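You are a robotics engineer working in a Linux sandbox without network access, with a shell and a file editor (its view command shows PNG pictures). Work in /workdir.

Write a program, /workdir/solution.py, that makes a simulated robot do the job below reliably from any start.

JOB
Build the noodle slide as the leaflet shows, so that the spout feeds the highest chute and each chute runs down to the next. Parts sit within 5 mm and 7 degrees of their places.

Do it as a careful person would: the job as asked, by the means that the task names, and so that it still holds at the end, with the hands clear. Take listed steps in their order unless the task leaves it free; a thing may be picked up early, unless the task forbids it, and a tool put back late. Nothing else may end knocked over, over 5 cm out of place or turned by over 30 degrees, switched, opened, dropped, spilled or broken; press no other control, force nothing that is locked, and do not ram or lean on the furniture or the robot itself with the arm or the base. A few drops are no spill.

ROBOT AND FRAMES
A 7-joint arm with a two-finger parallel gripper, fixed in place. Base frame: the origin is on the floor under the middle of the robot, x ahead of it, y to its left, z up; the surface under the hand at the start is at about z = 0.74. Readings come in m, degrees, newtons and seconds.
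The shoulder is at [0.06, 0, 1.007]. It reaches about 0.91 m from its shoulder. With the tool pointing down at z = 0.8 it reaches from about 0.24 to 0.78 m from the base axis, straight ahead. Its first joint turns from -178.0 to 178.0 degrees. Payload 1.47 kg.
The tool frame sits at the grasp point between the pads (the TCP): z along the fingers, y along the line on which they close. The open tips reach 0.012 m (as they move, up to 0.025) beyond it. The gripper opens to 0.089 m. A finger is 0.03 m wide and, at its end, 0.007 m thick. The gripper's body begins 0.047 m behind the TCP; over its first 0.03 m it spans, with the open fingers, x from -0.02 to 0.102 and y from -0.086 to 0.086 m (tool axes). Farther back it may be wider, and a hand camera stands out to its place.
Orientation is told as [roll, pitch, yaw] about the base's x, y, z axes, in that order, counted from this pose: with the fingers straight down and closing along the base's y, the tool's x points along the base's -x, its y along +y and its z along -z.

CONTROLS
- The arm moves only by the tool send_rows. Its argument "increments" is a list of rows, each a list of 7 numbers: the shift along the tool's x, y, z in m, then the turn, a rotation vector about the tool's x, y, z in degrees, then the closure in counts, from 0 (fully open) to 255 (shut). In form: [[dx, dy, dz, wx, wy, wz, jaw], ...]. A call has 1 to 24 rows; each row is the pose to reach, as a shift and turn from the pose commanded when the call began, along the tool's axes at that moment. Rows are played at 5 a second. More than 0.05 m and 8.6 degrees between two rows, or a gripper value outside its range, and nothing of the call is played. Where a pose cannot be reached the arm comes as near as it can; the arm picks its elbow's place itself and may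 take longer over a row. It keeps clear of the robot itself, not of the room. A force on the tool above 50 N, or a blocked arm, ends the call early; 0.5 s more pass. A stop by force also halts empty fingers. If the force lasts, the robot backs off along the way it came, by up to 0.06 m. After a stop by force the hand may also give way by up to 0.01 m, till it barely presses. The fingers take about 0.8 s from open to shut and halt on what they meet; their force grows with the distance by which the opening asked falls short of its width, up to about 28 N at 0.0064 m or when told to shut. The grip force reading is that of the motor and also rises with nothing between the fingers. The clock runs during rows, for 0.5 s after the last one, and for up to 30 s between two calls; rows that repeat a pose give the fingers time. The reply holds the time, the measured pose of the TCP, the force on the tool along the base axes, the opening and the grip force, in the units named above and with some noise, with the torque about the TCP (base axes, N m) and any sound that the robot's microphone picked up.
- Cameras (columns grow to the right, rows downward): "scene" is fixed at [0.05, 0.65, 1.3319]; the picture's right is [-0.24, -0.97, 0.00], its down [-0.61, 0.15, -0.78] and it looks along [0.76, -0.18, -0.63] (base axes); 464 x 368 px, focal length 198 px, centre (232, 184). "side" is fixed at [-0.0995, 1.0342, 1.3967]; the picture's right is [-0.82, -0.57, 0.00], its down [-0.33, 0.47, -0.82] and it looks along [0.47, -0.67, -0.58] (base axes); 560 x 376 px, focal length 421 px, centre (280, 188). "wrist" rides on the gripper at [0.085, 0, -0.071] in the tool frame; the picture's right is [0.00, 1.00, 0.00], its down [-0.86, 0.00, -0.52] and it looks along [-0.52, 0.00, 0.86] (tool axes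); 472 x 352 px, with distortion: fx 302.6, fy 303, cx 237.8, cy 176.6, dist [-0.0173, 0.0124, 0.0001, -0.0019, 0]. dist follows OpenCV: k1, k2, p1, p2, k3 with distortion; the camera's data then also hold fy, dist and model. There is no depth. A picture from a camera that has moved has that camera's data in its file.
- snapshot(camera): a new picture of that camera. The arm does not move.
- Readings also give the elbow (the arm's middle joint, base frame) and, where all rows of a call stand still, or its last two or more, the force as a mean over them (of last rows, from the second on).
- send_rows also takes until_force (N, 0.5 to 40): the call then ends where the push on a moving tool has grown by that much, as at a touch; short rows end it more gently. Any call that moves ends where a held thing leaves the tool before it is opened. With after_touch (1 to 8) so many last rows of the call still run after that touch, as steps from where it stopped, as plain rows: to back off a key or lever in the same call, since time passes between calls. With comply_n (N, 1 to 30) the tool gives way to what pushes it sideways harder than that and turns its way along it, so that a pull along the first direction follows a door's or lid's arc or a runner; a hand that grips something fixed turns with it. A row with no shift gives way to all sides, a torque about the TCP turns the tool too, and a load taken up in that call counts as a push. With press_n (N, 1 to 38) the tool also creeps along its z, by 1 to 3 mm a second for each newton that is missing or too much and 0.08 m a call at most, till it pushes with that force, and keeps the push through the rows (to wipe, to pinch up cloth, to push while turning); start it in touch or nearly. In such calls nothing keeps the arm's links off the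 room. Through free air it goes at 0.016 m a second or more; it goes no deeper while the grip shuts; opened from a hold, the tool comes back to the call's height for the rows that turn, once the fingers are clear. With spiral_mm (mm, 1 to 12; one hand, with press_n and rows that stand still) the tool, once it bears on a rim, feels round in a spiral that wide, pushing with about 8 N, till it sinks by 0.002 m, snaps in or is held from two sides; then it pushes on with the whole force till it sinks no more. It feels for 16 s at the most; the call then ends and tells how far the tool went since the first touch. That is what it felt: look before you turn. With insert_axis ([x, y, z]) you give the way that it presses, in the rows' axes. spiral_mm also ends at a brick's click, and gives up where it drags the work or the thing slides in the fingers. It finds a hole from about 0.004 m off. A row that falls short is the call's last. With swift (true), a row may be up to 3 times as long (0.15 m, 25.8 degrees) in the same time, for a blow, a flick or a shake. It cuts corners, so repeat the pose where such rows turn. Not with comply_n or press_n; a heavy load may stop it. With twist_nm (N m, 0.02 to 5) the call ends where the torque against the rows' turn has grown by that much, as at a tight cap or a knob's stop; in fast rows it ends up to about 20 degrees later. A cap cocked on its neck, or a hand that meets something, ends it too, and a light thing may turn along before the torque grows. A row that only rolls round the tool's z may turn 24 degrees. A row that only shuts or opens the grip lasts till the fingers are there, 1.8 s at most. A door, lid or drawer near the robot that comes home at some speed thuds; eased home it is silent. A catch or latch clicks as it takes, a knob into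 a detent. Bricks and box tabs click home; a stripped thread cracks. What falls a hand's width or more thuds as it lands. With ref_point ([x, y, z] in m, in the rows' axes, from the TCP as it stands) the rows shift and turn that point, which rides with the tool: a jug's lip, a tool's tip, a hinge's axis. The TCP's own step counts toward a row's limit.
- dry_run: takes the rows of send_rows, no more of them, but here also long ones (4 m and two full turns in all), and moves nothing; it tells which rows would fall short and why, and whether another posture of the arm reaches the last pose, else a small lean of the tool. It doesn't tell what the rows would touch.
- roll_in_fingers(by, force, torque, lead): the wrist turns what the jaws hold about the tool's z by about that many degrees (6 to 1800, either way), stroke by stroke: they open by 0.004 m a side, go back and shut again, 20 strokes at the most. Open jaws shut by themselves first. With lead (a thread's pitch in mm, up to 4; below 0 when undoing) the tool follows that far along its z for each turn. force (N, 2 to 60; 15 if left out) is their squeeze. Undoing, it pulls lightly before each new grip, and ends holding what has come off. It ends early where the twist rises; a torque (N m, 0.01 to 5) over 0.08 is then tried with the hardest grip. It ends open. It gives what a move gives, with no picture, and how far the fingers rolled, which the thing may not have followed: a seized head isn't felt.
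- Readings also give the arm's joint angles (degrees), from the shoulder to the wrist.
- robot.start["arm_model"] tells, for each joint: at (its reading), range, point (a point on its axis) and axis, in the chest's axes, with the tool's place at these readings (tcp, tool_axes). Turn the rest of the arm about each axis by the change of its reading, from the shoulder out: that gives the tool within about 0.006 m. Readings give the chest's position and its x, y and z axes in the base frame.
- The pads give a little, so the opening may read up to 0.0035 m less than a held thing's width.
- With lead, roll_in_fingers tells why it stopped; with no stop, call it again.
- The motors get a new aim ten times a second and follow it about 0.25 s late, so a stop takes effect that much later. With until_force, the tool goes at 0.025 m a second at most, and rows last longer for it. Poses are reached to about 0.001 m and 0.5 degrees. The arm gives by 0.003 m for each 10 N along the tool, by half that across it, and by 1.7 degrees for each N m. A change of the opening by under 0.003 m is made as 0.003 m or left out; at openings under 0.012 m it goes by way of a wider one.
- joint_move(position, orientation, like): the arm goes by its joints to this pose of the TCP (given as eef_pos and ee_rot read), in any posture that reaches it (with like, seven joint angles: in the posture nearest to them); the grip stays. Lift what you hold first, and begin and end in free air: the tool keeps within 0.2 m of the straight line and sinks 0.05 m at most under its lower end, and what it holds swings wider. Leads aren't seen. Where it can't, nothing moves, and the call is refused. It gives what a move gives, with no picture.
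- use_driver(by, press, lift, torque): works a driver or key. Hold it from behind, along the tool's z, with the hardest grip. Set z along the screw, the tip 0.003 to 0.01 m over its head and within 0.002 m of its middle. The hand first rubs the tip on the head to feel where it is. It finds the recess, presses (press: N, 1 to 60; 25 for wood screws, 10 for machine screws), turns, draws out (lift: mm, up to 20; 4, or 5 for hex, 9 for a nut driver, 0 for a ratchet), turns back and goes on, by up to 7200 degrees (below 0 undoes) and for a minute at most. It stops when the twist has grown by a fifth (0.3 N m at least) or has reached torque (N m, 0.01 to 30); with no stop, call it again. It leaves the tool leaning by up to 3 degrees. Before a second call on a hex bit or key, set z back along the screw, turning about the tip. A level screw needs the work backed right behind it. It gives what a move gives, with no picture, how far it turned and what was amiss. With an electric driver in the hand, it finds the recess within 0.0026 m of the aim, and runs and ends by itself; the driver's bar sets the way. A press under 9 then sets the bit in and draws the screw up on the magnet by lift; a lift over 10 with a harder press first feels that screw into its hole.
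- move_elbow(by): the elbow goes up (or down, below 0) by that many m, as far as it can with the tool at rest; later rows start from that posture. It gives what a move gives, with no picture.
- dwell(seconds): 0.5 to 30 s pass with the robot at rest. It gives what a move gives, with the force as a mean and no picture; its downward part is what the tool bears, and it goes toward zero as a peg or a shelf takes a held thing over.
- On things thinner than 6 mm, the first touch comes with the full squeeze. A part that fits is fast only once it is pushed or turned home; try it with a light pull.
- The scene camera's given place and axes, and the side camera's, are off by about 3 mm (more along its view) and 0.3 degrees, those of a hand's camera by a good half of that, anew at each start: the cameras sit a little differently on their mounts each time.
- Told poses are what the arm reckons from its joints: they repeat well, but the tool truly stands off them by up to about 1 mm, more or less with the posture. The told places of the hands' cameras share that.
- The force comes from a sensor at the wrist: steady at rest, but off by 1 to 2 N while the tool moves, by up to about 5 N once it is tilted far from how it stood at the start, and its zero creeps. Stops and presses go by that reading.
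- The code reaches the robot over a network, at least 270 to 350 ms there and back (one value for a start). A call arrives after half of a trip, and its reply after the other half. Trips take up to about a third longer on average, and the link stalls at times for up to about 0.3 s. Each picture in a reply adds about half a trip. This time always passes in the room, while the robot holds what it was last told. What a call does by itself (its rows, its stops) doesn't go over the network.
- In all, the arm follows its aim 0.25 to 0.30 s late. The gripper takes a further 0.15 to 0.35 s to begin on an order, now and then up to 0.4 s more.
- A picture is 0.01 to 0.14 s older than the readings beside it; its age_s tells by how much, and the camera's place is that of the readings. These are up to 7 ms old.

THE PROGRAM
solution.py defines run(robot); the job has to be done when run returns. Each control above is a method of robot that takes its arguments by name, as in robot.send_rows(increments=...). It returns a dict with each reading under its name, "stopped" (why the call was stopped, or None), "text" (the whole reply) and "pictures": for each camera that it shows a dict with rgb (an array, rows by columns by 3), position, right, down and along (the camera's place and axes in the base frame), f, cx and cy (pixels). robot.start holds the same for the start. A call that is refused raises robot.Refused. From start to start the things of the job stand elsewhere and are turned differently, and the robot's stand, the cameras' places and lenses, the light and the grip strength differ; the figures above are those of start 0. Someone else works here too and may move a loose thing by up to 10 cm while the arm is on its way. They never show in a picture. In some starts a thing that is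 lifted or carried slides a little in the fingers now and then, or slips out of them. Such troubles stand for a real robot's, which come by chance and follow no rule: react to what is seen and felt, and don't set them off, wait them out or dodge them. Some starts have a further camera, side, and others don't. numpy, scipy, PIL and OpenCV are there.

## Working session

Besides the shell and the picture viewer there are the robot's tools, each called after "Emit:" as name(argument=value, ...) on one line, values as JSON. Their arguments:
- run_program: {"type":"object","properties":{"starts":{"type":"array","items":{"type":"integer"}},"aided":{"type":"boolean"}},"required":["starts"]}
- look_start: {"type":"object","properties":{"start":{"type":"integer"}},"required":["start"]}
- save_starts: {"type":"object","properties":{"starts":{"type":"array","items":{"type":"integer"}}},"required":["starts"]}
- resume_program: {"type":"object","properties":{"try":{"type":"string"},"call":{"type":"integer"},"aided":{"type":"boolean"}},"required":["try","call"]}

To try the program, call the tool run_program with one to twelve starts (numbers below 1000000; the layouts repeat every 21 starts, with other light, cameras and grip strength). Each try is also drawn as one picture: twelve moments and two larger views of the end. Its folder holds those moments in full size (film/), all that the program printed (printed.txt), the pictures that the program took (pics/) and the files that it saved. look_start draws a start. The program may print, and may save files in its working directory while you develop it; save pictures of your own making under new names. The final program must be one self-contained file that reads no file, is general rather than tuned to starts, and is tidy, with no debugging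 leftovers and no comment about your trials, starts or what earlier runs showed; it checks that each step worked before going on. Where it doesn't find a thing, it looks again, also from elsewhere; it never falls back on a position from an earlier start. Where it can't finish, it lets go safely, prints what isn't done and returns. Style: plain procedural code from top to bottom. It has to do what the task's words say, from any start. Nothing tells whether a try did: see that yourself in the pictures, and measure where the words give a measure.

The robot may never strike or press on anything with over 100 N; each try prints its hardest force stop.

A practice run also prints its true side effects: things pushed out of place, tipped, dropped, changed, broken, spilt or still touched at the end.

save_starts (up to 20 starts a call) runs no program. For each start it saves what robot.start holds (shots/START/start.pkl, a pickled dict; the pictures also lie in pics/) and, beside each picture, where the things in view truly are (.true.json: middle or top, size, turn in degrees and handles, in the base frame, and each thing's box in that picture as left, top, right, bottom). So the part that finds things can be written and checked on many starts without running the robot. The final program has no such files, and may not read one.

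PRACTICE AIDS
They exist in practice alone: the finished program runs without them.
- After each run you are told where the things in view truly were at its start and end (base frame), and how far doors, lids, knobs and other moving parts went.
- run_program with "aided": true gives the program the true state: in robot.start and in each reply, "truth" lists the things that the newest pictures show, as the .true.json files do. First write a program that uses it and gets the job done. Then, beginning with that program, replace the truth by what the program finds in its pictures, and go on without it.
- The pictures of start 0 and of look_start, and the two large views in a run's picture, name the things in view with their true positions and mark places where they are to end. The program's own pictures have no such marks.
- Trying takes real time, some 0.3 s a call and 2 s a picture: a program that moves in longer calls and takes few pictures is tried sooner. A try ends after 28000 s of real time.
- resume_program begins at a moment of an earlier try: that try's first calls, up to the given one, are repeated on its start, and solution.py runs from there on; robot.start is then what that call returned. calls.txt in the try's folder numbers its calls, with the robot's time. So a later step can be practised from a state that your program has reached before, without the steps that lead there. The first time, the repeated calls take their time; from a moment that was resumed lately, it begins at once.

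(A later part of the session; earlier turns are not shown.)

```bash
cd /workdir; cat src/c_arm.py src/d_see.py
```

```text
# ---------------------------------------------------------------- the arm: kinematics, clearance, paths

def forward(q):
    """Tool frames, joint points and joint axes for rows of joint angles."""
    arm = S.arm
    turn = np.radians(np.atleast_2d(q) - arm['at'])
    R, t = np.tile(np.eye(3), (len(turn), 1, 1)), np.tile(S.chest, (len(turn), 1))
    points, axes = [], []
    for j in range(7):
        points.append(R @ arm['point'][j] + t)
        axes.append(R @ arm['axis'][j])
        K = np.cross(np.eye(3), arm['axis'][j])
        R = R @ (np.eye(3) + np.sin(turn[:, j, None, None]) * K + (1 - np.cos(turn[:, j, None, None])) * (K @ K))
        t = points[-1] - R @ arm['point'][j]
    T = np.tile(np.eye(4), (len(turn), 1, 1))
    T[:, :3, :3], T[:, :3, 3] = R @ arm['tool_axes'].T, R @ arm['tcp'] + t
    return T, np.stack(points, 1), np.stack(axes, 1)


def solve(goals, q, steps=40):
    """Joint angles near q for the tool frames, and which of them are reached."""
    low, high = S.arm['range'][:, 0] + 7, S.arm['range'][:, 1] - 4
    low[3], high[6] = 33, high[6] - 3
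    q = np.clip(np.broadcast_to(q, (len(goals), 7)), low, high)
    for step in range(steps):
        T, points, axes = forward(q)
        spin = np.cross(T[:, :3, :3], goals[:, :3, :3], axis=1).sum(2) / 2
        miss = np.hstack([goals[:, :3, 3] - T[:, :3, 3], 0.25 * spin])
        J = np.concatenate([np.cross(axes, T[:, None, :3, 3] - points), 0.25 * axes], 2)
        pull = -np.radians(q) * [0, 0, 0.15, 0, 0.05, 0, 0] * (step < steps - 20)
        rest = miss - (pull[:, None] @ J)[:, 0]
        dq = pull + (J @ np.linalg.solve(J.transpose(0, 2, 1) @ J + 1e-4 * np.eye(6), rest[..., None]))[..., 0]
        q = np.clip(q + np.degrees(dq) / np.maximum(1, np.abs(dq).max(1, keepdims=True) / 0.4), low, high)
    return q, (np.linalg.norm(miss, axis=1) < 0.001) & (angle_between(T, goals) < 5)


def postures(goals):
    """An easy posture for each tool frame and how awkward it is (inf where there is none)."""
    out = goals[:, :3, 3] - 0.2 * goals[:, :3, 2] - S.shoulder
    q = np.tile([0.0, 15, 0, 100, 0, 65, 0], (len(goals), 1))
    q[:, 0] = np.degrees(np.arctan2(out[:, 1], out[:, 0]))
    M = forward(q)[0][:, :3, :3].transpose(0, 2, 1) @ goals[:, :3, :3]
    q[:, 6] = np.degrees(np.arctan2(M[:, 1, 0] - M[:, 0, 1], M[:, 0, 0] + M[:, 1, 1]))
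    q, ok = solve(goals, q)
    cost = (np.maximum(0, 60 - q[:, 3]) / 15 + np.maximum(0, q[:, 3] - 165) / 10 + np.maximum(0, 25 - q[:, 5]) / 10
            + np.maximum(0, -35 - q[:, 1]) / 5 + np.maximum(0, abs(q[:, 6]) - 130) / 20 + abs(q[:, 4]) / 60 + abs(q[:, 2]) / 40)
    return q, np.where(ok, cost, np.inf)


def tip_depth(width):
    return 0.0255 - (width - 0.02) ** 2 / 0.365


def hand_boxes(width):
    """The hand at this opening as boxes in the tool frame; the first two are the pads."""
    h, tip = width / 2, tip_depth(width)
    side = [[(-0.015, h, tip - 0.047), (0.015, h + 0.0075, tip)],
            [(-0.009, h + 0.005, tip - 0.05), (0.009, h + 0.014, tip - 0.011)],
            [(-0.015, h - 0.001, tip - 0.07), (0.015, h + 0.022, tip - 0.04)],
            [(-0.012, h, -0.08), (0.012, h + 0.045, tip - 0.052)]]
    fingers = [box for (a, b, c), (d, e, f) in side for box in ([(a, b, c), (d, e, f)], [(a, -e, c), (d, -b, f)])]
    return np.array(fingers + [[(-0.026, -0.052, -0.085), (0.026, 0.052, -0.046)],
                               [(-0.04, -0.052, -0.15), (0.04, 0.052, -0.085)],
                               [(-0.064, -0.02, -0.115), (-0.03, 0.02, -0.065)],
                               [(0.064, -0.02, -0.095), (0.106, 0.02, -0.052)],
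                               [(0.03, -0.012, -0.12), (0.08, 0.012, -0.075)],
                               [(-0.047, -0.047, -0.3), (0.047, 0.062, -0.15)]])


def box_gap(T, boxes, cloud):
    """The least distance from boxes in frame T to the cloud, counted up to 4 cm."""
    local = (cloud - T[:3, 3]) @ T[:3, :3]
    local = local[((local > boxes[:, 0].min(0) - 0.04) & (local < boxes[:, 1].max(0) + 0.04)).all(1), None]
    out = np.maximum(boxes[:, 0] - local, local - boxes[:, 1])
    return (np.linalg.norm(np.maximum(out, 0), axis=2) + np.minimum(out.max(2), 0)).min(initial=0.04)


def lowest(T, boxes):
    return T[..., 2, 3] + (boxes * T[..., None, None, 2, :3]).min(-2).sum(-1).min(-1)


def clearances(q, width, cloud, held=None):
    """For each row of joint angles, the gap from arm, hand and held points (tool frame) to the cloud and the table."""
    tools, points, _ = forward(q)
    boxes = hand_boxes(width)
    column = np.array([(*S.shoulder[:2], z) for z in np.arange(TABLE, 1.08, 0.03)])
    for T, P in zip(tools, points):
        balls = np.array([P[3] + (P[4] - P[3]) * s for s in (0.2, 0.5, 0.75, 1)] + [(P[4] + P[6] - 0.1 * T[:3, 2]) / 2])
        gap = min(cloud.query(balls, distance_upper_bound=0.12)[0].min() - 0.075, balls[:, 2].min() - 0.075 - S.floor,
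                  box_gap(T, boxes, cloud.data), lowest(T, boxes) - S.floor + 0.003,
                  box_gap(T, boxes + [[-0.07] * 3, [0.07] * 3], column))
        if held is not None:
            load = apply(T, held)
            gap = min(gap, cloud.query(load, distance_upper_bound=0.04)[0].min() - 0.002, load[:, 2].min() - S.floor + 0.008)
        yield gap


def path_clear(qs, width, cloud, held, margin, ramp=0.1):
    """Whether straight joint moves through qs keep the margin or, near their ends, ramp up to it from what those have."""
    dense = [qs[0]]
    for a, b in zip(qs, qs[1:]):
        dense += list(np.linspace(a, b, 2 + int((abs(b - a) * [0.7, 0.7, 0.5, 0.5, 0.3, 0.3, 0.15]).sum()))[1:])
    dense = np.array(dense)
    places = forward(dense)[0][:, :3, 3]
    run = np.r_[0, np.cumsum(np.linalg.norm(np.diff(places, axis=0), axis=1) + 0.0015 * abs(np.diff(dense[:, 6])))]
    first, last = clearances(dense[[0, -1]], width, cloud, held)
    need = np.minimum(margin, np.minimum(first - 0.003 + ramp * run, last - 0.003 + 0.1 * (run[-1] - run)))
    order = np.argsort(np.arange(len(dense)) % 5, kind='stable')
    return all(gap >= least for gap, least in zip(clearances(dense[order], width, cloud, held), need[order]))


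def raised(q, heights):
    """Postures near q with the tool at these heights, drawn in toward the shoulder where the reach asks for it."""
    T = forward(q)[0][0]
    inward = unit((S.shoulder - T[:3, 3]) * [1, 1, 0])
    pulls = (0, 0.015, 0.03, 0.06, 0.1, 0.15, 0.22, -0.04, -0.1)
    goals = np.array([shifted(T, inward * d + [0, 0, max(0, z - T[2, 3])]) for z in heights for d in pulls])
    found, ok = solve(goals, q, 20)
    found, ok = found.reshape(len(heights), -1, 7), ok.reshape(len(heights), -1)
    return [row[good.argmax()] if good.any() else None for row, good in zip(found, ok)]


def roomier(q, width, cloud, held):
    """The posture a little to the side of q that has most room."""
    T = forward(q)[0][0]
    found, ok = solve(np.array([shifted(T, side) for side in circle(0.03, 0, 12)]), q, 20)
    return found[np.where(ok, list(clearances(found, width, cloud, held)), -1).argmax()] if ok.any() else q


def arches(start, goal):
    """Joint paths from start to goal: the straight one, then ever higher ones."""
    ends = forward([start, goal])[0][:, 2, 3]
    heights = ends.min() + np.array([0.02, 0.04, 0.06, 0.09, 0.12, 0.16, 0.2, 0.25, 0.3, 0.36, 0.43])
    paths, up, down = [[goal]], [], []
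    for z, a, middle, b in zip(heights, raised(start, heights), raised((start + goal) / 2, heights), raised(goal, heights)):
        up = [a] if a is not None and z > ends[0] + 0.004 else up
        down = [b] if b is not None and z > ends[1] + 0.004 else down
        paths += [up + via + down + [goal] for via in [[], [middle]][:1 + (middle is not None)]]
    return paths


def routes(start, goal, width, cloud, held=None):
    """Clear joint paths from start to goal: roomy ones before tight ones, low ones before high ones."""
    away, entry = roomier(start, width, cloud, held), roomier(goal, width, cloud, held)
    paths = arches(start, goal) + [path + [goal] for path in arches(start, entry)]
    detours = [[away] + path + [goal] for path in arches(away, entry)]
    for margin, ramp in ((0.03, 0.1), (0.018, 0.1), (0.01, 0.1), (0.005, 0.1), (0.005, 0.01)):
        yield from (path for path in paths + detours * (margin < 0.015) if path_clear([start] + path, width, cloud, held, margin, ramp))


# ---------------------------------------------------------------- moving

def tool():
    return frame(*S.reading['eef_pos'], *S.reading['ee_rot'][::-1]) @ DOWN


def joints():
    return np.array(S.reading['joint angles'], float)


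def counts(width):
    return int(np.clip(round(255 * (1 - width / FULL_OPEN)), 0, 255))


def rows_to(goal, step):
    move = inverse(S.aim) @ goal
    turn = Rotation.from_matrix(move[:3, :3]).as_rotvec(degrees=True)
    n = max(1, int(np.ceil(max(np.linalg.norm(move[:3, 3]) / step, np.linalg.norm(turn) / 6))))
    n = min(n, 22)
    return [[*(move[:3, 3] * k / n).tolist(), *(turn * k / n).tolist(), S.jaw] for k in range(1, n + 1)]


def take_reading(reading, aim=None):
    """Keeps the newest reading and the pose that the arm now aims at; notices a lost part."""
    S.reading = reading
    there = aim is not None and not reading['stopped'] and np.linalg.norm((tool() - aim)[:3, 3]) < 0.003 and angle_between(tool(), aim) < 2
    S.aim = aim if there else tool()
    if S.held and ('left the tool' in (reading['stopped'] or '') or reading['grip_width'] < max(0.0008, S.held.width - 0.008)):
        S.held.T, S.held, S.jaw = None, None, counts(0.02)
        raise Trouble('the part slipped out of the fingers')


def line(goal, step=0.025, **options):
    """Moves the tool straight to a frame; returns why it stopped, if it did."""
    rows = rows_to(goal, step)
    take_reading(S.robot.send_rows(increments=rows + rows[-1:] * (not options), **options), goal)
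    log('line', S.reading['stopped'] or '', quiet=not S.reading['stopped'])
    return S.reading['stopped']


def set_jaw(width):
    if S.jaw != counts(width):
        S.jaw = counts(width)
        take_reading(S.robot.send_rows(increments=[[0, 0, 0, 0, 0, 0, S.jaw]] * 2), S.aim)


def joint_move(goal, q, splits=2):
    """Goes to a tool frame in posture q, by halves if the robot refuses the whole; returns whether it arrived."""
    turn = Rotation.from_matrix((goal @ DOWN)[:3, :3]).as_euler('xyz', degrees=True)
    try:
        take_reading(S.robot.joint_move(position=goal[:3, 3].tolist(), orientation=turn.tolist(), like=q.tolist()), goal)
    except S.robot.Refused:
        log('refused', splits, q.round(), joints())
        via = (joints() + q) / 2
        return splits > 0 and joint_move(forward(via)[0][0], via, splits - 1) and joint_move(goal, q, splits - 1)
    if S.reading['stopped']:
        raise Trouble('the arm was stopped: ' + S.reading['stopped'])
    return True


def travel(goal, q, cloud):
    """Goes to a tool frame in posture q along a clear path; returns whether it arrived."""
    held = S.held and apply(S.held.in_hand, S.shapes[S.held.kind].skin[::3])
    for attempt in range(3):
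        path = next(islice(routes(joints(), q, S.reading['grip_width'], cloud, held), attempt, None), None)
        if path is None:
            log('no route', q.round(), joints())
            return False
        if all(joint_move(forward(via)[0][0], via) for via in path[:-1]) and joint_move(goal, q):
            return True
    return False
# ---------------------------------------------------------------- pictures and fitting shapes to them

def camera_frame(picture):
    T = np.eye(4)
    u, _, v = np.linalg.svd(np.c_[picture['right'], picture['down'], picture['along']])
    T[:3, :3], T[:3, 3] = u @ v, picture['position']
    return T


def make_view(picture, hand, width):
    """The picture without distortion, with the camera's frame and the depth at which each pixel meets a finger."""
    K = np.array([[picture['f'], 0, picture['cx']], [0, picture.get('fy', picture['f']), picture['cy']], [0, 0, 1]])
    size = picture['rgb'].shape[1::-1]
    maps = cv2.initUndistortRectifyMap(K, np.array(picture.get('dist', [0] * 5), float), None, K, size, cv2.CV_32FC1)
    rgb = cv2.remap(np.ascontiguousarray(picture['rgb']), *maps, cv2.INTER_CUBIC, borderMode=cv2.BORDER_REPLICATE)
    depth = finger_depth(K, size, width)
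    return SimpleNamespace(told=hand @ S.mount, K=K, size=size, rgb=rgb, depth=depth, fingers=depth < 1,
                           image=cv2.GaussianBlur(rgb.astype(np.float32), (0, 0), 0.7))


def finger_depth(K, size, width):
    camera, depth = S.mount @ S.trim, np.ones(size[::-1], np.float32)
    rays = np.dstack([*np.meshgrid(*map(np.arange, size)), depth]) @ (camera[:3, :3] @ inverse(K)).T
    for low, high in hand_boxes(width)[:8]:
        a, b = (low - 0.0005 - camera[:3, 3]) / rays, (high + 0.0005 - camera[:3, 3]) / rays
        enter, leave = np.minimum(a, b).max(2), np.maximum(a, b).min(2)
        depth = np.where((enter < leave) & (enter > 0), np.minimum(depth, enter), depth)
    return ndimage.minimum_filter(depth, 5).astype(np.float32)


def to_camera(view):
    return inverse(view.told @ S.trim)


def pixels(view, points):
    return points[..., :2] / np.maximum(points[..., 2:], 0.01) * np.diag(view.K)[:2] + view.K[:2, 2]


def in_picture(view, points, border=4):
    """Which points (camera frame) are inside the picture and not behind a finger."""
    spots = pixels(view, points)
    inside = ((spots > border) & (spots < np.array(view.size) - 1 - border)).all(-1) & (points[..., 2] > 0.02)
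    at = np.where(inside[..., None], spots, 0).round().astype(int)
    return inside & (~view.fingers[at[..., 1], at[..., 0]] | (points[..., 2] < view.depth[at[..., 1], at[..., 0]] + 0.002))


def covered(points, triangles):
    """Which points (camera frame) lie behind one of the triangles."""
    triangles = triangles[np.linalg.det(triangles) < -1e-12]
    if not len(triangles) or not len(points):
        return np.zeros(len(points), bool)
    shares = inverse(triangles.transpose(0, 2, 1)).astype(np.float32) @ points.T.astype(np.float32)
    return ((shares.min(1) >= 0) & (shares.sum(1) > 1 + 0.0006 / np.linalg.norm(points, axis=1))).any(0)


def visible_edges(kind, T, view, others=()):
    """Numbers of the shape's edge points that show in the view; others are (kind, frame) that may hide them."""
    model, camera = S.shapes[kind], to_camera(view)
    M = camera @ T
    facing = ((inverse(M)[:3, 3] - model.edge)[:, None] * model.normals).sum(2) > 0
    shown = np.flatnonzero((facing[:, 0] != facing[:, 1]) | (model.crease & facing.all(1)))
    points = apply(M, model.edge[shown])
    keep = in_picture(view, points)
    for other, at in [(kind, T), *others]:
        if not keep.any():
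            break
        outline = pixels(view, apply(camera @ at, S.shapes[other].skin[::10]))
        spots = pixels(view, points)
        near = keep & ((spots > outline.min(0) - 15) & (spots < outline.max(0) + 15)).all(1)
        if near.any():
            keep[near] = ~covered(points[near], apply(camera @ at, S.shapes[other].triangles))
    return shown[keep]


def edge_peaks(kind, T, view, shown, reach):
    """Looks across each edge point: its place, the normal, and for each step along that an edge's offset and weight."""
    model, M = S.shapes[kind], to_camera(view) @ T
    spots = pixels(view, apply(M, model.edge[shown]))
    along = unit(1e4 * (pixels(view, apply(M, model.edge[shown] + 1e-4 * model.along[shown])) - spots))
    across, steps = along[:, ::-1] * [1, -1], np.arange(-reach - 0.75, reach + 0.76, 0.25)
    strip = np.zeros((len(shown), len(steps), 3))
    for k in (-1.5, 0, 1.5) if len(shown) else ():
        at = ((spots + k * along)[:, None] + steps[:, None] * across[:, None]).astype(np.float32)
        strip += cv2.remap(view.image, at, None, cv2.INTER_CUBIC, borderMode=cv2.BORDER_REPLICATE) / 3
    slope = np.linalg.norm(strip[:, 4:] - strip[:, :-4], axis=2)
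    a, b, c = slope[:, :-2], slope[:, 1:-1], slope[:, 2:]
    offsets = steps[3:-3] + 0.25 * np.clip(0.5 * (a - c) / np.minimum(a - 2 * b + c, -1e-6), -1, 1)
    return spots, across, offsets, ((b >= a) & (b > c)) * (0.7 * b ** 2 / (b ** 2 + 36) + 0.3 * b / (b + 25))


def edge_matches(kind, T, view, shown, reach):
    """For each edge point the nearest clear edge in the picture: its place, the normal and a weight."""
    spots, across, offsets, weights = edge_peaks(kind, T, view, shown, reach)
    best = np.arange(len(shown)), (weights * np.exp(-0.5 * (offsets / (1.5 * reach)) ** 2)).argmax(1)
    return spots + offsets[best][:, None] * across, across, weights[best]


def nudge(x):
    T = np.eye(4)
    T[:3, :3], T[:3, 3] = Rotation.from_rotvec(x[3:]).as_matrix(), x[:3]
    return T


def slopes(misses, x):
    miss = misses(x)
    return miss, np.array([(misses(x + 1e-5 * e) - miss) / 1e-5 for e in np.eye(len(x))]).T


def robust_step(misses, weights, x, spread, scale):
    """One robust least-squares step on x, which is drawn toward zero by its spread."""
    miss, J = slopes(misses, x)
    J, step = J * spread, np.zeros(len(x))
    for _ in range(6):
        w = weights / (1 + ((miss + J @ step) / scale) ** 2)
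        step = -np.linalg.solve(J.T @ (J * w[:, None]) + 4 * np.eye(len(x)), J.T @ (w * miss) + 4 * x / spread)
    return x + step * spread


def best_step(misses, peaks, x, spread):
    """Tries a shrinking swarm of steps on x; returns the one that lays most edge points on peaks."""
    rng = np.random.default_rng(0)
    rows = rng.permutation(len(peaks))[:300]
    J, peaks = slopes(misses, x)[1][rows].astype(np.float32), np.pad(peaks[rows], [(0, 0), (12, 12)])
    shape = np.linalg.cholesky(inverse(J.T @ J / max(1, len(rows)) / (peaks.shape[1] / 14) ** 2 + np.diag(spread ** -2.0)))
    swarm, offsets = np.zeros((1, 6)), np.arange(-12, 13) / 4
    for size, blur in ((1, 1.6), (0.4, 1.1), (0.2, 0.8), (0.1, 0.7), (0.05, 0.7)):
        swarm = np.vstack([swarm, swarm[rng.integers(len(swarm), size=600)] + size * rng.normal(size=(600, 6)) @ shape.T])
        merit = ndimage.grey_dilation(np.log(peaks + 1e-3), structure=-0.5 * (offsets[None] / blur) ** 2)
        at = np.clip(4 * swarm.astype(np.float32) @ J.T + peaks.shape[1] / 2, 0, peaks.shape[1] - 1).astype(int)
        score = np.exp(merit)[np.arange(len(rows)), at].sum(1) - 0.004 * len(rows) * (((x + swarm) / spread) ** 2).sum(1)
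        swarm = swarm[np.argsort(-score)[:20]]
    return x + swarm[0]


def fit(kind, T, views, spread, others=(), axes=None, reaches=None):
    """Moves the shape onto the pictures' edges. spread: how freely it shifts (m) and turns (rad) in the frame axes."""
    axes = frame(*T[:3, 3]) if axes is None else axes
    local, x, spread = inverse(axes) @ T, np.zeros(6), np.array(spread) + 1e-7
    edge, cameras = S.shapes[kind].edge, [to_camera(view) for view in views]
    wide = int(np.clip(3.2 / np.linalg.norm(views[0].told[:3, 3] - apply(T, edge).mean(0)), 6, 18))
    for reach in reaches or (wide, max(4, wide // 3), 2, 1.5):
        shown = [visible_edges(kind, T, view, others) for view in views]
        found = [(edge_peaks if reach > 3 else edge_matches)(kind, T, view, k, reach) for view, k in zip(views, shown)]

        def misses(x):
            at = axes @ nudge(x) @ local
            return np.concatenate([((pixels(view, apply(camera @ at, edge[k])) - spots) * across).sum(1)
                                   for view, camera, k, (spots, across, *_) in zip(views, cameras, shown, found)])

        weights = np.concatenate([each[-1] for each in found])
        if len(weights):
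            x = best_step(misses, weights, x, spread) if reach > 3 else robust_step(misses, weights, x, spread, 0.35 * reach)
        T = axes @ nudge(x) @ local
    return T


def edge_score(kind, T, views, others=(), detail=False, blur=0.8):
    """The share of the shape's visible edges that the pictures confirm, and how many points that rests on."""
    marks = []
    for view in views:
        shown = visible_edges(kind, T, view, others)
        shown = shown[S.shapes[kind].detail[shown]] if detail else shown
        spots, _, offsets, weights = edge_peaks(kind, T, view, shown, round(2.5 * blur))
        glare = S.shapes[kind].light[shown] & (view.image[tuple(spots.round().astype(int).T[::-1])].min(1) > 243)
        marks += list(np.maximum((weights * np.exp(-0.5 * (offsets / blur) ** 2)).max(1), 0.4 * glare))
    return sum(marks) / max(1, len(marks)), len(marks)


def flattened(view, image, plane, size, cell, border):
    """The picture laid onto a plane, as a grid of this size and cell that is centred on the plane's origin."""
    grid = np.array([[cell, 0, -cell * (size[0] - 1) / 2], [0, cell, -cell * (size[1] - 1) / 2], [0, 0, 0], [0, 0, 1]])
    return cv2.warpPerspective(image, view.K @ (to_camera(view) @ plane)[:3] @ grid, size,
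                               flags=cv2.INTER_LINEAR | cv2.WARP_INVERSE_MAP, borderMode=border)


def spot_basin(view):
    """The frame at which the empty basin's pattern fits this view best, and how well."""
    x, y = np.meshgrid(np.arange(-37, 38) * 4.0, np.arange(-28, 29) * 4.0)
    pattern = np.where((abs(x) > 139) | (abs(y) > 103), 0.6, 0.0)
    pattern[abs(np.hypot(x - RING[0], y - RING[1]) - 29) < 3] = 1
    pattern[abs(np.maximum(abs(x - PUMP_FRAME[0]), abs(y - PUMP_FRAME[1])) - 24.5) < 3] = 1
    for px, py in PEGS.values():
        pattern[np.hypot(x - px, y - py) < 19] = 1
    pattern = cv2.GaussianBlur(pattern.astype(np.float32), (0, 0), 1.2)
    bright = cv2.GaussianBlur(view.image[..., 0], (0, 0), 2)
    eye, along = view.told[:3, 3], view.told[:3, 2]
    middle = eye + along * (TABLE + 0.018 - eye[2]) / along[2]
    best = (-1, None)
    for yaw in range(0, 360, 4):
        plane = frame(*middle, yaw=yaw)
        match = cv2.matchTemplate(flattened(view, bright, plane, (235, 217), 0.004, cv2.BORDER_REPLICATE), pattern, cv2.TM_CCOEFF_NORMED)
        _, score, _, (i, j) = cv2.minMaxLoc(match)
        if score > best[0]:
            best = (score, plane @ frame((i - 80) * 0.004, (j - 80) * 0.004, -0.018))
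    return best
```

```bash
cd /workdir; cat src/e_find.py
```

```text
# ---------------------------------------------------------------- finding things by colour

HUES = [(GREEN, -0.3, -1.1), (GREEN, -0.18, -0.7), (GREEN, -0.05, -0.9), (PALE, 0, -0.22), (PALE, 0, -0.42),
        (BLUE, -0.3, 0.18), (BLUE, -0.7, 0.35), (WHITE, 0.01, -0.04), (WHITE, 0.06, -0.12), (DARK, -0.15, -0.1),
        (WOOD, 0.11, -0.27), (WOOD, 0.17, -0.45), (WOOD, 0.2, -0.75)]


def chroma(rgb):
    logs = np.log(np.maximum(rgb, 1))
    return logs[..., ::2] - logs[..., 1:2]


def calibrate(basin, views):
    """Finds the camera's true seat on the hand and its colour cast from views of the empty basin; returns the basin's frame."""
    spread = np.array([0.01, 0.01, 0.0003, 1e-7, 1e-7, 0.05] + [0.004] * 3 + [0.008] * 3)
    x, edge, T = np.zeros(12), S.shapes['basin'].edge, basin
    x[6:] = *S.trim[:3, 3], *Rotation.from_matrix(S.trim[:3, :3]).as_rotvec()
    for reach in (4, 3, 2, 1.5, 1.5):
        shown = [visible_edges('basin', T, view, [('basin wall', T)]) for view in views]
        found = [edge_matches('basin', T, view, k, reach) for view, k in zip(views, shown)]

        def misses(x):
            return np.concatenate([((pixels(view, apply(inverse(view.told @ nudge(x[6:])) @ basin @ nudge(x[:6]), edge[k])) - spots) * across).sum(1)
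                                   for view, k, (spots, across, _) in zip(views, shown, found)])

        x = robust_step(misses, np.concatenate([w for _, _, w in found]), x, spread, 0.35 * reach)
        T, S.trim = basin @ nudge(x[:6]), nudge(x[6:])
    if any(count > 200 and score < 0.3 for score, count in (edge_score('basin', T, [view], [('basin wall', T)], blur=1.2) for view in views)):
        raise Trouble('the basin has moved')
    discs = np.vstack([circle(14, PEG_FOOT) + (*place, 0) for place in PEGS.values()]) / 1000
    samples = []
    for view in views:
        points = apply(to_camera(view) @ T, discs)
        at = pixels(view, points[in_picture(view, points)]).round().astype(int)
        samples += list(chroma(view.image[at[:, 1], at[:, 0]]))
    S.cast = np.array([1, 0.7]) * (np.median(samples, 0) - (0, -0.3))
    return T


def colour_labels(view):
    """The colour class of each pixel."""
    hues = np.array(HUES)
    distance = (((chroma(view.image) - S.cast)[..., None, :] - hues[:, 1:]) ** 2 * (1, 0.25)).sum(-1)
    labels = hues[distance.argmin(-1), 0].astype(np.uint8)
    light = view.image.max(2)
    around = cv2.medianBlur(light.astype(np.uint8), 61)
    labels[np.isin(labels, (WHITE, PALE)) & (light < np.minimum(0.5 * around + 20, 120))] = DARK
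    warm = labels == WOOD
    gy, gx = np.gradient(np.log(light + 15)) * cv2.erode(warm.astype(np.uint8), np.ones((3, 3), np.uint8))
    xx, xy, yy = (cv2.GaussianBlur(product, (0, 0), 3) for product in (gx * gx, gx * gy, gy * gy))
    labels[warm & ((xx + yy) / 2 - np.hypot((xx - yy) / 2, xy) > 0.026 ** 2)] = WICKER
    return labels


CELL, GRID, TABLE_FRONT = 0.004, (281, 201), -0.25
RESTS = {'short post': [(90, 0)], 'medium post': [(90, 0)], 'tall post': [(90, 0)], 'riser': [(92, 0)], 'pump': [(90, 0)],
         'strainer': [(89, 0), (180, 0)], 'spout': [(14, 95), (14, -95), (180, 0)], 'chute': [(0, 85), (0, -85), (173, 0), (28, 0)]}


def colour_shares(views):
    """For each colour and each cell over the table round the basin, the share of the views that show that colour there."""
    shares = np.zeros((43, GRID[1], GRID[0], 6), np.float32)
    for view in views:
        marks = (colour_labels(view)[..., None] == np.arange(6)).astype(np.float32)
        marks[..., 5] = 1
        marks[view.fingers] = 0
        for k, layer in enumerate(shares):
            layer += flattened(view, marks, S.area @ frame(z=k * CELL), GRID, CELL, cv2.BORDER_CONSTANT)
    return np.ascontiguousarray(np.moveaxis(shares[..., :5] / np.maximum(shares[..., 5:] + 0.3, 2.3), 3, 0))


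def resting(kind, pitch, roll):
    """The frame of a part that rests on the origin, turned over by these angles."""
    T = frame(pitch=pitch, roll=roll)
    points = apply(T, S.shapes[kind].skin)
    return shifted(T, -np.r_[points.mean(0)[:2], points[:, 2].min()]) if pitch or roll else T


def probes(kind, rest):
    """Points on a resting part that show from above and points just beside it, with their colours and weights."""
    model, rng = S.shapes[kind], np.random.default_rng(0)
    skin, beside = apply(rest, model.skin), apply(rest, model.skin + 0.009 * model.outward)
    shown, clear = 0, 0
    for yaw in (0, 90, 180, 270):
        camera = inverse(frame(yaw=yaw, pitch=25) @ frame(z=0.5, pitch=180))
        triangles = apply(camera @ rest, model.triangles)
        shown = shown + ~covered(apply(camera, skin), triangles)
        clear = clear + ~covered(2 * apply(camera, beside), triangles) * (beside[:, 2] > 0)
    on, off = (rng.choice(len(skin), 150, p=odds / odds.sum()) for odds in (shown, clear ** 2))
    return np.vstack([skin[on], beside[off]]), model.paint[np.r_[on, on]], np.repeat([1 / 150, -1 / 150], 150)


def guesses(kind, shares, rests):
    """Likely frames of a part by the colour shares, with their scores, the best first."""
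    pad = 32
    padded, found = np.pad(shares, [(0, 0), (0, 3), (pad, pad), (pad, pad)]), []
    for pitch, roll in rests:
        rest = resting(kind, pitch, roll)
        points, colours, weights = probes(kind, rest)
        round_part = kind not in ('chute', 'spout', 'pump') and pitch % 180 == 0
        yaws = [0] if round_part else range(0, 90 if (kind, pitch) == ('pump', 0) else 360, 10)
        scores = np.zeros((len(yaws), GRID[1], GRID[0]), np.float32)
        for score, yaw in zip(scores, yaws):
            cells = (apply(frame(yaw=yaw), points) / CELL).round().astype(int) + (pad, pad, 0)
            for (i, j, k), colour, weight in zip(cells, colours, weights):
                cv2.scaleAdd(padded[colour, k, j:j + GRID[1], i:i + GRID[0]], weight, score, score)
        peaks = (scores == ndimage.maximum_filter(scores, (9, 13, 13), mode='wrap')) & (scores > 0.05)
        found += [(scores[n, j, i], S.area @ frame((i - GRID[0] // 2) * CELL, (j - GRID[1] // 2) * CELL, 0, yaws[n]) @ rest)
                  for n, j, i in np.argwhere(peaks)]
    return sorted(found, key=lambda guess: -guess[0])


def sight_table(kind):
    """Points on a part's skin with their colours, directions round it, and the area that each point shows toward each."""
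    model, k = S.shapes[kind], np.arange(120) + 0.5
    pick = np.arange(0, len(model.skin), len(model.skin) // 260)
    ways = np.c_[np.sqrt(1 - (k / 60 - 1) ** 2)[:, None] * np.c_[np.cos(2.4 * k), np.sin(2.4 * k)], k / 60 - 1]
    areas = [np.maximum(0, model.outward[pick] @ way) * ~covered(model.skin[pick] - way, model.triangles - way) for way in ways]
    return model.skin[pick], model.paint[pick], ways, np.array(areas)


def mark_news(view, known):
    """Notes in a view where it shows each colour anew (1) or shows another (-1), and how deep the known things leave it open."""
    points, paint = apply(to_camera(view), skin_of(known)), np.concatenate([S.shapes[kind].paint for kind, _ in known])
    inside = in_picture(view, points, 0)
    nearest = np.full(view.size[::-1], 8000 + WOOD)
    np.minimum.at(nearest, tuple(pixels(view, points[inside]).round().astype(int).T[::-1]), (points[inside, 2] * 1000).astype(int) * 8 + paint[inside])
    (depth, expected), labels = np.divmod(ndimage.minimum_filter(nearest, 7), 8), colour_labels(view)
    old = (labels == expected) | ((labels == PALE) & (expected == GREEN))
    kindred = [(PALE,), (GREEN, WHITE), (), (PALE,), ()]
    marks = [np.where(labels == colour, 1.0 * ~old, np.isin(labels, near) - 1.0) * ~view.fingers for colour, near in enumerate(kindred)]
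    view.news, view.open = ndimage.gaussian_filter(marks, (0, 1.5, 1.5)), np.where(old, depth / 1000 + 0.006, 9)


def cover(kind, frames, views):
    """For each frame, how much new colour in the views the part would explain, and how much of it would show."""
    skin, paint, ways, areas = S.sights[kind]
    explained, shown = 0, 1e-9
    for view in views:
        M = to_camera(view) @ frames
        points = apply(M, skin)
        i, j = np.moveaxis(np.clip(pixels(view, points) + 0.5, 0, np.array(view.size) - 1).astype(int), -1, 0)
        area = areas[((M[:, None, :3, 3] @ M[:, :3, :3])[:, 0] @ ways.T).argmin(1)] * (points[..., 2] < view.open[j, i])
        explained, shown = explained + (area * view.news[paint, j, i]).sum(1), shown + area.sum(1)
    return explained, shown


def tumble(kind, T, views):
    """The frame near T, turned any way, in which the part best explains new colours in the views; and how well."""
    rng, skin = np.random.default_rng(0), S.sights[kind][0]
    middle, turn, swarm = frame(*skin.mean(0)), 0.007 / np.sqrt(skin.var(0).sum() - skin.var(0)), T[None]
    for size in (1, 1, 0.6, 0.4, 0.3, 0.2, 0.13, 0.08):
        moves = np.tile(np.eye(4), (300, 1, 1))
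        moves[:, :3, 3] = size * rng.normal(0, 0.008, (300, 3))
        moves[:, :3, :3] = Rotation.from_rotvec(size * rng.normal(0, turn, (300, 3))).as_matrix()
        swarm = np.vstack([swarm, swarm[rng.integers(len(swarm), size=300)] @ middle @ moves @ inverse(middle)])
        swarm[:, 2, 3] += np.maximum(0, TABLE - apply(swarm, skin)[..., 2].min(1))
        swarm = swarm[np.argsort(-cover(kind, swarm, views)[0])[:12]]
    return swarm[0], np.divide(*cover(kind, swarm, views))[0]


ON_TABLE = [0.006, 0.006, 0.0025, 0, 0, 0.15]
SNUG = [0.0015, 0.0015, 0.001, 0.012, 0.012, 0.04]
PROPPED = [0.006, 0.006, 0.0025, 0.02, 0.02, 0.15]
LOOSE = [0.006, 0.006, 0.005, 0.08, 0.08, 0.12]
FINE, SURE = (5, 2, 1.5), 0.42


def confidence(kind, T, views, others, by_detail=False):
    """How well the pictures confirm a thing's edges; by_detail gives its telling detail half of the say."""
    (whole, count), (detail, few) = edge_score(kind, T, views, others), edge_score(kind, T, views, others, True)
    return ((whole + detail) / 2 if (by_detail or kind == 'chute') and few > 8 else whole) * min(1, count / 50)


def look_alikes(kind, T, views, others):
    """Frames that a fit could take for T: turned about the part's axis or, for a chute, shifted along its trough."""
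    if kind in PEGS or kind == 'riser':
        return [T @ frame(yaw=yaw) for yaw in (-30, -15, 15, 30, 45)]
    scans = {'spout': [T @ frame(yaw=yaw) for yaw in range(0, 360, 6)],
             'chute': [T @ frame(x, 0, -0.123 * x) for x in np.arange(-0.06, 0.06, 0.002) if abs(x) > 0.005]}
    return heapq.nlargest(1, scans.get(kind, []), lambda at: edge_score(kind, at, views[:2], others, True, 2)[0])


def flips(kind, T):
    """Frames in which a part turned over fills much the same space as in T."""
    if kind == 'chute':
        return [T @ RIM @ frame(yaw=180) @ inverse(RIM)]
    middle = frame(z=LENGTHS[kind] / 2000)
    turns = [(0, 180), (0, 90), (0, -90), (90, 0), (-90, 0)][:5 if kind == 'pump' else 1]
    return [T @ middle @ frame(pitch=pitch, roll=roll) @ inverse(middle) for pitch, roll in turns]


def settle(kind, T, views, others, spread):
    """Fits a guessed part to the views, and its look-alikes too; returns the best frame and its confidence."""
    views = showing(kind, T, views)[:5]
    if not views:
        return T, 0
    found = [fit(kind, T, views, spread, others)]
    if spread is not PROPPED:
        found += [fit(kind, at, views, spread, others, reaches=FINE) for at in look_alikes(kind, found[0], views, others)]
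    if kind == 'chute' and spread is ON_TABLE:
        found.append(fit(kind, fit(kind, T @ frame(yaw=180), views, spread, others), views, spread, others))
    scores = [confidence(kind, at, views, others, True) + 0.02 * (at is found[0]) for at in found]
    T = fit(kind, found[np.argmax(scores)], views, spread, others, reaches=FINE)
    return T, confidence(kind, T, views, others)


def openness(T, views):
    """How much more a strainer's top than its bottom looks open in the views: a bright rim round a dark inside."""
    total = 0
    for view in views:
        M = to_camera(view) @ T
        for z, sign in ((0.048, 1), (0, -1)):
            facing, rings = sign * unit(inverse(M)[:3, 3] - [0, 0, z])[2], apply(M, np.array([circle(r, z) for r in (0.024, 0.018)]))
            if facing > 0.3 and in_picture(view, rings).all():
                rim, inside = np.median(view.image[tuple(pixels(view, rings).round().astype(int).T[::-1])][..., 1], 0)
                total += sign * facing * np.clip(np.log((rim + 5) / (inside + 5)) - 0.2, -0.2, 0.2)
    return total / len(views)


def rested(T):
    """The frame near T in which a chute lies still on the table by itself."""
    ups = np.array([resting('chute', *rest)[2, :3] for rest in [(0, 0)] + RESTS['chute']]) @ T[:3, :3].T
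    rim = frame(*(T @ RIM)[:3, 3])
    T = rim @ nudge(np.r_[0, 0, 0, Rotation.align_vectors([0, 0, 1], ups[ups[:, 2].argmax()])[0].as_rotvec()]) @ inverse(rim) @ T
    return shifted(T, [0, 0, TABLE - bottom('chute', T)])


def odds(kind, T, views):
    """What speaks for or against a part lying so, apart from its edges and colours."""
    on_its_peg = kind in SHOULDERS and tilt_of(T) > 150
    at_rest = kind == 'chute' and angle_between(T, rested(T)) < 3 and bottom(kind, T) < TABLE + 0.004
    return ((openness(T, views) if kind == 'strainer' else 0) + 0.08 * at_rest - 0.15 * on_its_peg
            - 50 * max(0, TABLE - 0.003 - bottom(kind, T)))


def settle_fallen(kind, T, views, others):
    """Fits a part that may lie any way up to views with their news marked; returns the best frame and its confidence."""
    views = showing(kind, T, views)[:5]
    if not views:
        return T, 0
    turned = np.array([T] + [at if kind == 'strainer' else tumble(kind, at, views)[0] for at in flips(kind, T)])
    found = [settle(kind, at, views, others, LOOSE) for at in turned[np.argsort(-cover(kind, turned, views)[0])[:3]]]
    found += [settle(kind, rested(at), views, others, ON_TABLE) for at, _ in found if kind == 'chute' and bottom(kind, at) < TABLE + 0.012]
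    explained, shown = cover(kind, np.array([at for at, _ in found]), views)
    scores = [confidence(kind, at, views, others, True) + odds(kind, at, views) for at, _ in found]
    log('ways', kind, np.round(scores, 2), (explained / shown.max()).round(2), [round(tilt_of(at)) for at, _ in found], quiet=True)
    return found[np.argmax(scores + explained / shown.max())]


def bottom(kind, T):
    return apply(T, S.shapes[kind].skin)[:, 2].min()


def middle_of(kind, T):
    return apply(T, S.shapes[kind].skin.mean(0))


def skin_of(things):
    return np.vstack([np.zeros((0, 3))] + [apply(T, S.shapes[kind].skin) for kind, T in things])


def overlaps(kind, T, things):
    """Whether a part in this frame would take the place of one of the things."""
    near = [thing for thing in things if np.linalg.norm(thing[1][:3, 3] - T[:3, 3]) < 0.25]
    return bool(near) and (cKDTree(skin_of(near)).query(apply(T, S.shapes[kind].skin[::5]))[0] < 0.008).mean() > 0.3


def upright(T):
    """Whether a part with this frame stands on the table."""
    return abs(T[2, 3] - TABLE) < 0.005 and tilt_of(T) < 4


def standing_options(kind, count, shares, views):
    """(colour score, frame, edge score) of places where a part may stand on the table."""
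    known = things()[2:]
    fresh = (guess for guess in guesses(kind, shares, [(0, 0)]) if not overlaps(kind, guess[1], known))
    return [(colour, *settle(kind, T, views, known, ON_TABLE)) for colour, T in islice(fresh, 4 * count)]


def fallen_options(kind, count, shares, views):
    """(colour score, frame, edge score) of ways in which a part may have come to rest anywhere, or on one of its seats."""
    known, tumbled, options = things(), [], []
    fresh = (guess for guess in guesses(kind, shares, [(0, 0)] + RESTS[kind]) if not overlaps(kind, guess[1], known[2:]))
    seats = [(0.4, S.basin @ places[0] @ frame(z=0.006)) for places in free_places(kind)]
    for colour, T in seats + list(islice(fresh, 8 + 6 * count)):
        if near := showing(kind, T, views)[:6]:
            T, match = tumble(kind, T, near)
            tumbled.append((colour / 2 + match / 3, T))
    tried = []
    for colour, T in sorted(tumbled, key=lambda option: -option[0]):
        if len(tried) < 3 + 3 * count and not any(np.linalg.norm((at - T)[:3, 3]) < 0.01 and angle_between(at, T) < 30 for at in tried):
            tried.append(T)
            options.append((colour, *settle_fallen(kind, T, views, known)))
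    return options


def locate(kinds, views, fallen):
    """Finds parts of these kinds in the views, apart from the known ones; fallen ones may lie any way."""
    shares, options = colour_shares(views), []
    for view in views if fallen else ():
        mark_news(view, things())
    for kind in dict.fromkeys(kinds):
        for colour, T, edges in (fallen_options if fallen else standing_options)(kind, kinds.count(kind), shares, views):
            edges -= 0.08 * sum(other == kind and np.linalg.norm(at - middle_of(kind, T)) < 0.02 for other, at in S.mirages)
            log('option', kind, '%.2f %.2f' % (colour, edges), T=T, quiet=True)
            if edges > max(SURE, 0.56 - 0.5 * colour) and bottom(kind, T) > TABLE - 0.006:
                options.append((edges + 0.5 * colour + fallen * odds(kind, T, views), kind, T))
    found, wanted = [], list(kinds)
    for score, kind, T in sorted(options, key=lambda option: -option[0]):
        if kind in wanted and not overlaps(kind, T, things()[2:] + found):
            found.append((kind, T))
            wanted.remove(kind)
    return found


def bare_wood(view, known):
    """Where the view shows the bare table or one of the known things."""
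    labels = colour_labels(view)
    bare = np.isin(labels, (WOOD, WICKER)) | ((labels == PALE) & (view.image[..., 0] > 240))
    bare = cv2.morphologyEx(bare.astype(np.uint8), cv2.MORPH_OPEN, np.ones((5, 5), np.uint8))
    _, patches, stats, _ = cv2.connectedComponentsWithStats(bare)
    bare[stats[patches, cv2.CC_STAT_AREA] < 600] = 0
    for kind, T in known:
        corners = apply(to_camera(view) @ T, S.shapes[kind].skin[::3])
        if corners[:, 2].min() > 0.03:
            outline = cv2.convexHull(pixels(view, corners).round().astype(np.int32))
            cv2.polylines(cv2.fillConvexPoly(bare, outline, 1), [outline], True, 1, 9)
    return bare


def map_clutter(views, known):
    """Points that wrap whatever else stands on the table: the space through which few views see bare wood."""
    size, cell, heights, votes = (121, 91), 0.01, np.arange(0.01, 0.28, 0.01), 0
    for view in views:
        marks = np.dstack([bare_wood(view, known) * ~view.fingers, ~view.fingers]).astype(np.float32)
        marks = cv2.erode(marks, np.ones((3, 3), np.uint8))
        votes += np.array([flattened(view, marks, S.area @ frame(z=z), size, cell, cv2.BORDER_CONSTANT) > 0.9 for z in heights])
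    share = votes[..., 0] / np.maximum(1, votes[..., 1])
    y, x = np.mgrid[:size[1], :size[0]]
    ground = apply(S.area, np.stack([x - size[0] // 2, y - size[1] // 2, 0 * x], -1) * cell)
    over_table = (y > size[1] // 2 + TABLE_FRONT / cell) & (np.linalg.norm(ground[..., :2], axis=-1) > 0.24)
    apart = cKDTree(skin_of(known)[:, :2]).query(ground[..., :2])[0] > 0.04
    taken = ndimage.binary_dilation((share[0] <= 0.5 * apart) & over_table, np.ones((1, 3)))
    depth = (y - np.maximum.accumulate(np.where(taken, 0, y), 0)) * cell
    tops = ((share <= 0.2 * apart) * heights[:, None, None] * (heights[:, None, None] <= np.maximum(0.085, 1.45 * depth + 0.01))).max(0)
    solid = heights[:, None, None] <= np.maximum(0.025, ndimage.maximum_filter(tops * taken, 3)) * taken
    k, j, i = np.nonzero(solid & ~ndimage.binary_erosion(np.pad(solid, [(1, 0), (0, 0), (0, 0)], 'edge'))[1:])
    return ground[j, i] + heights[k, None] * [0, 0, 1]
```

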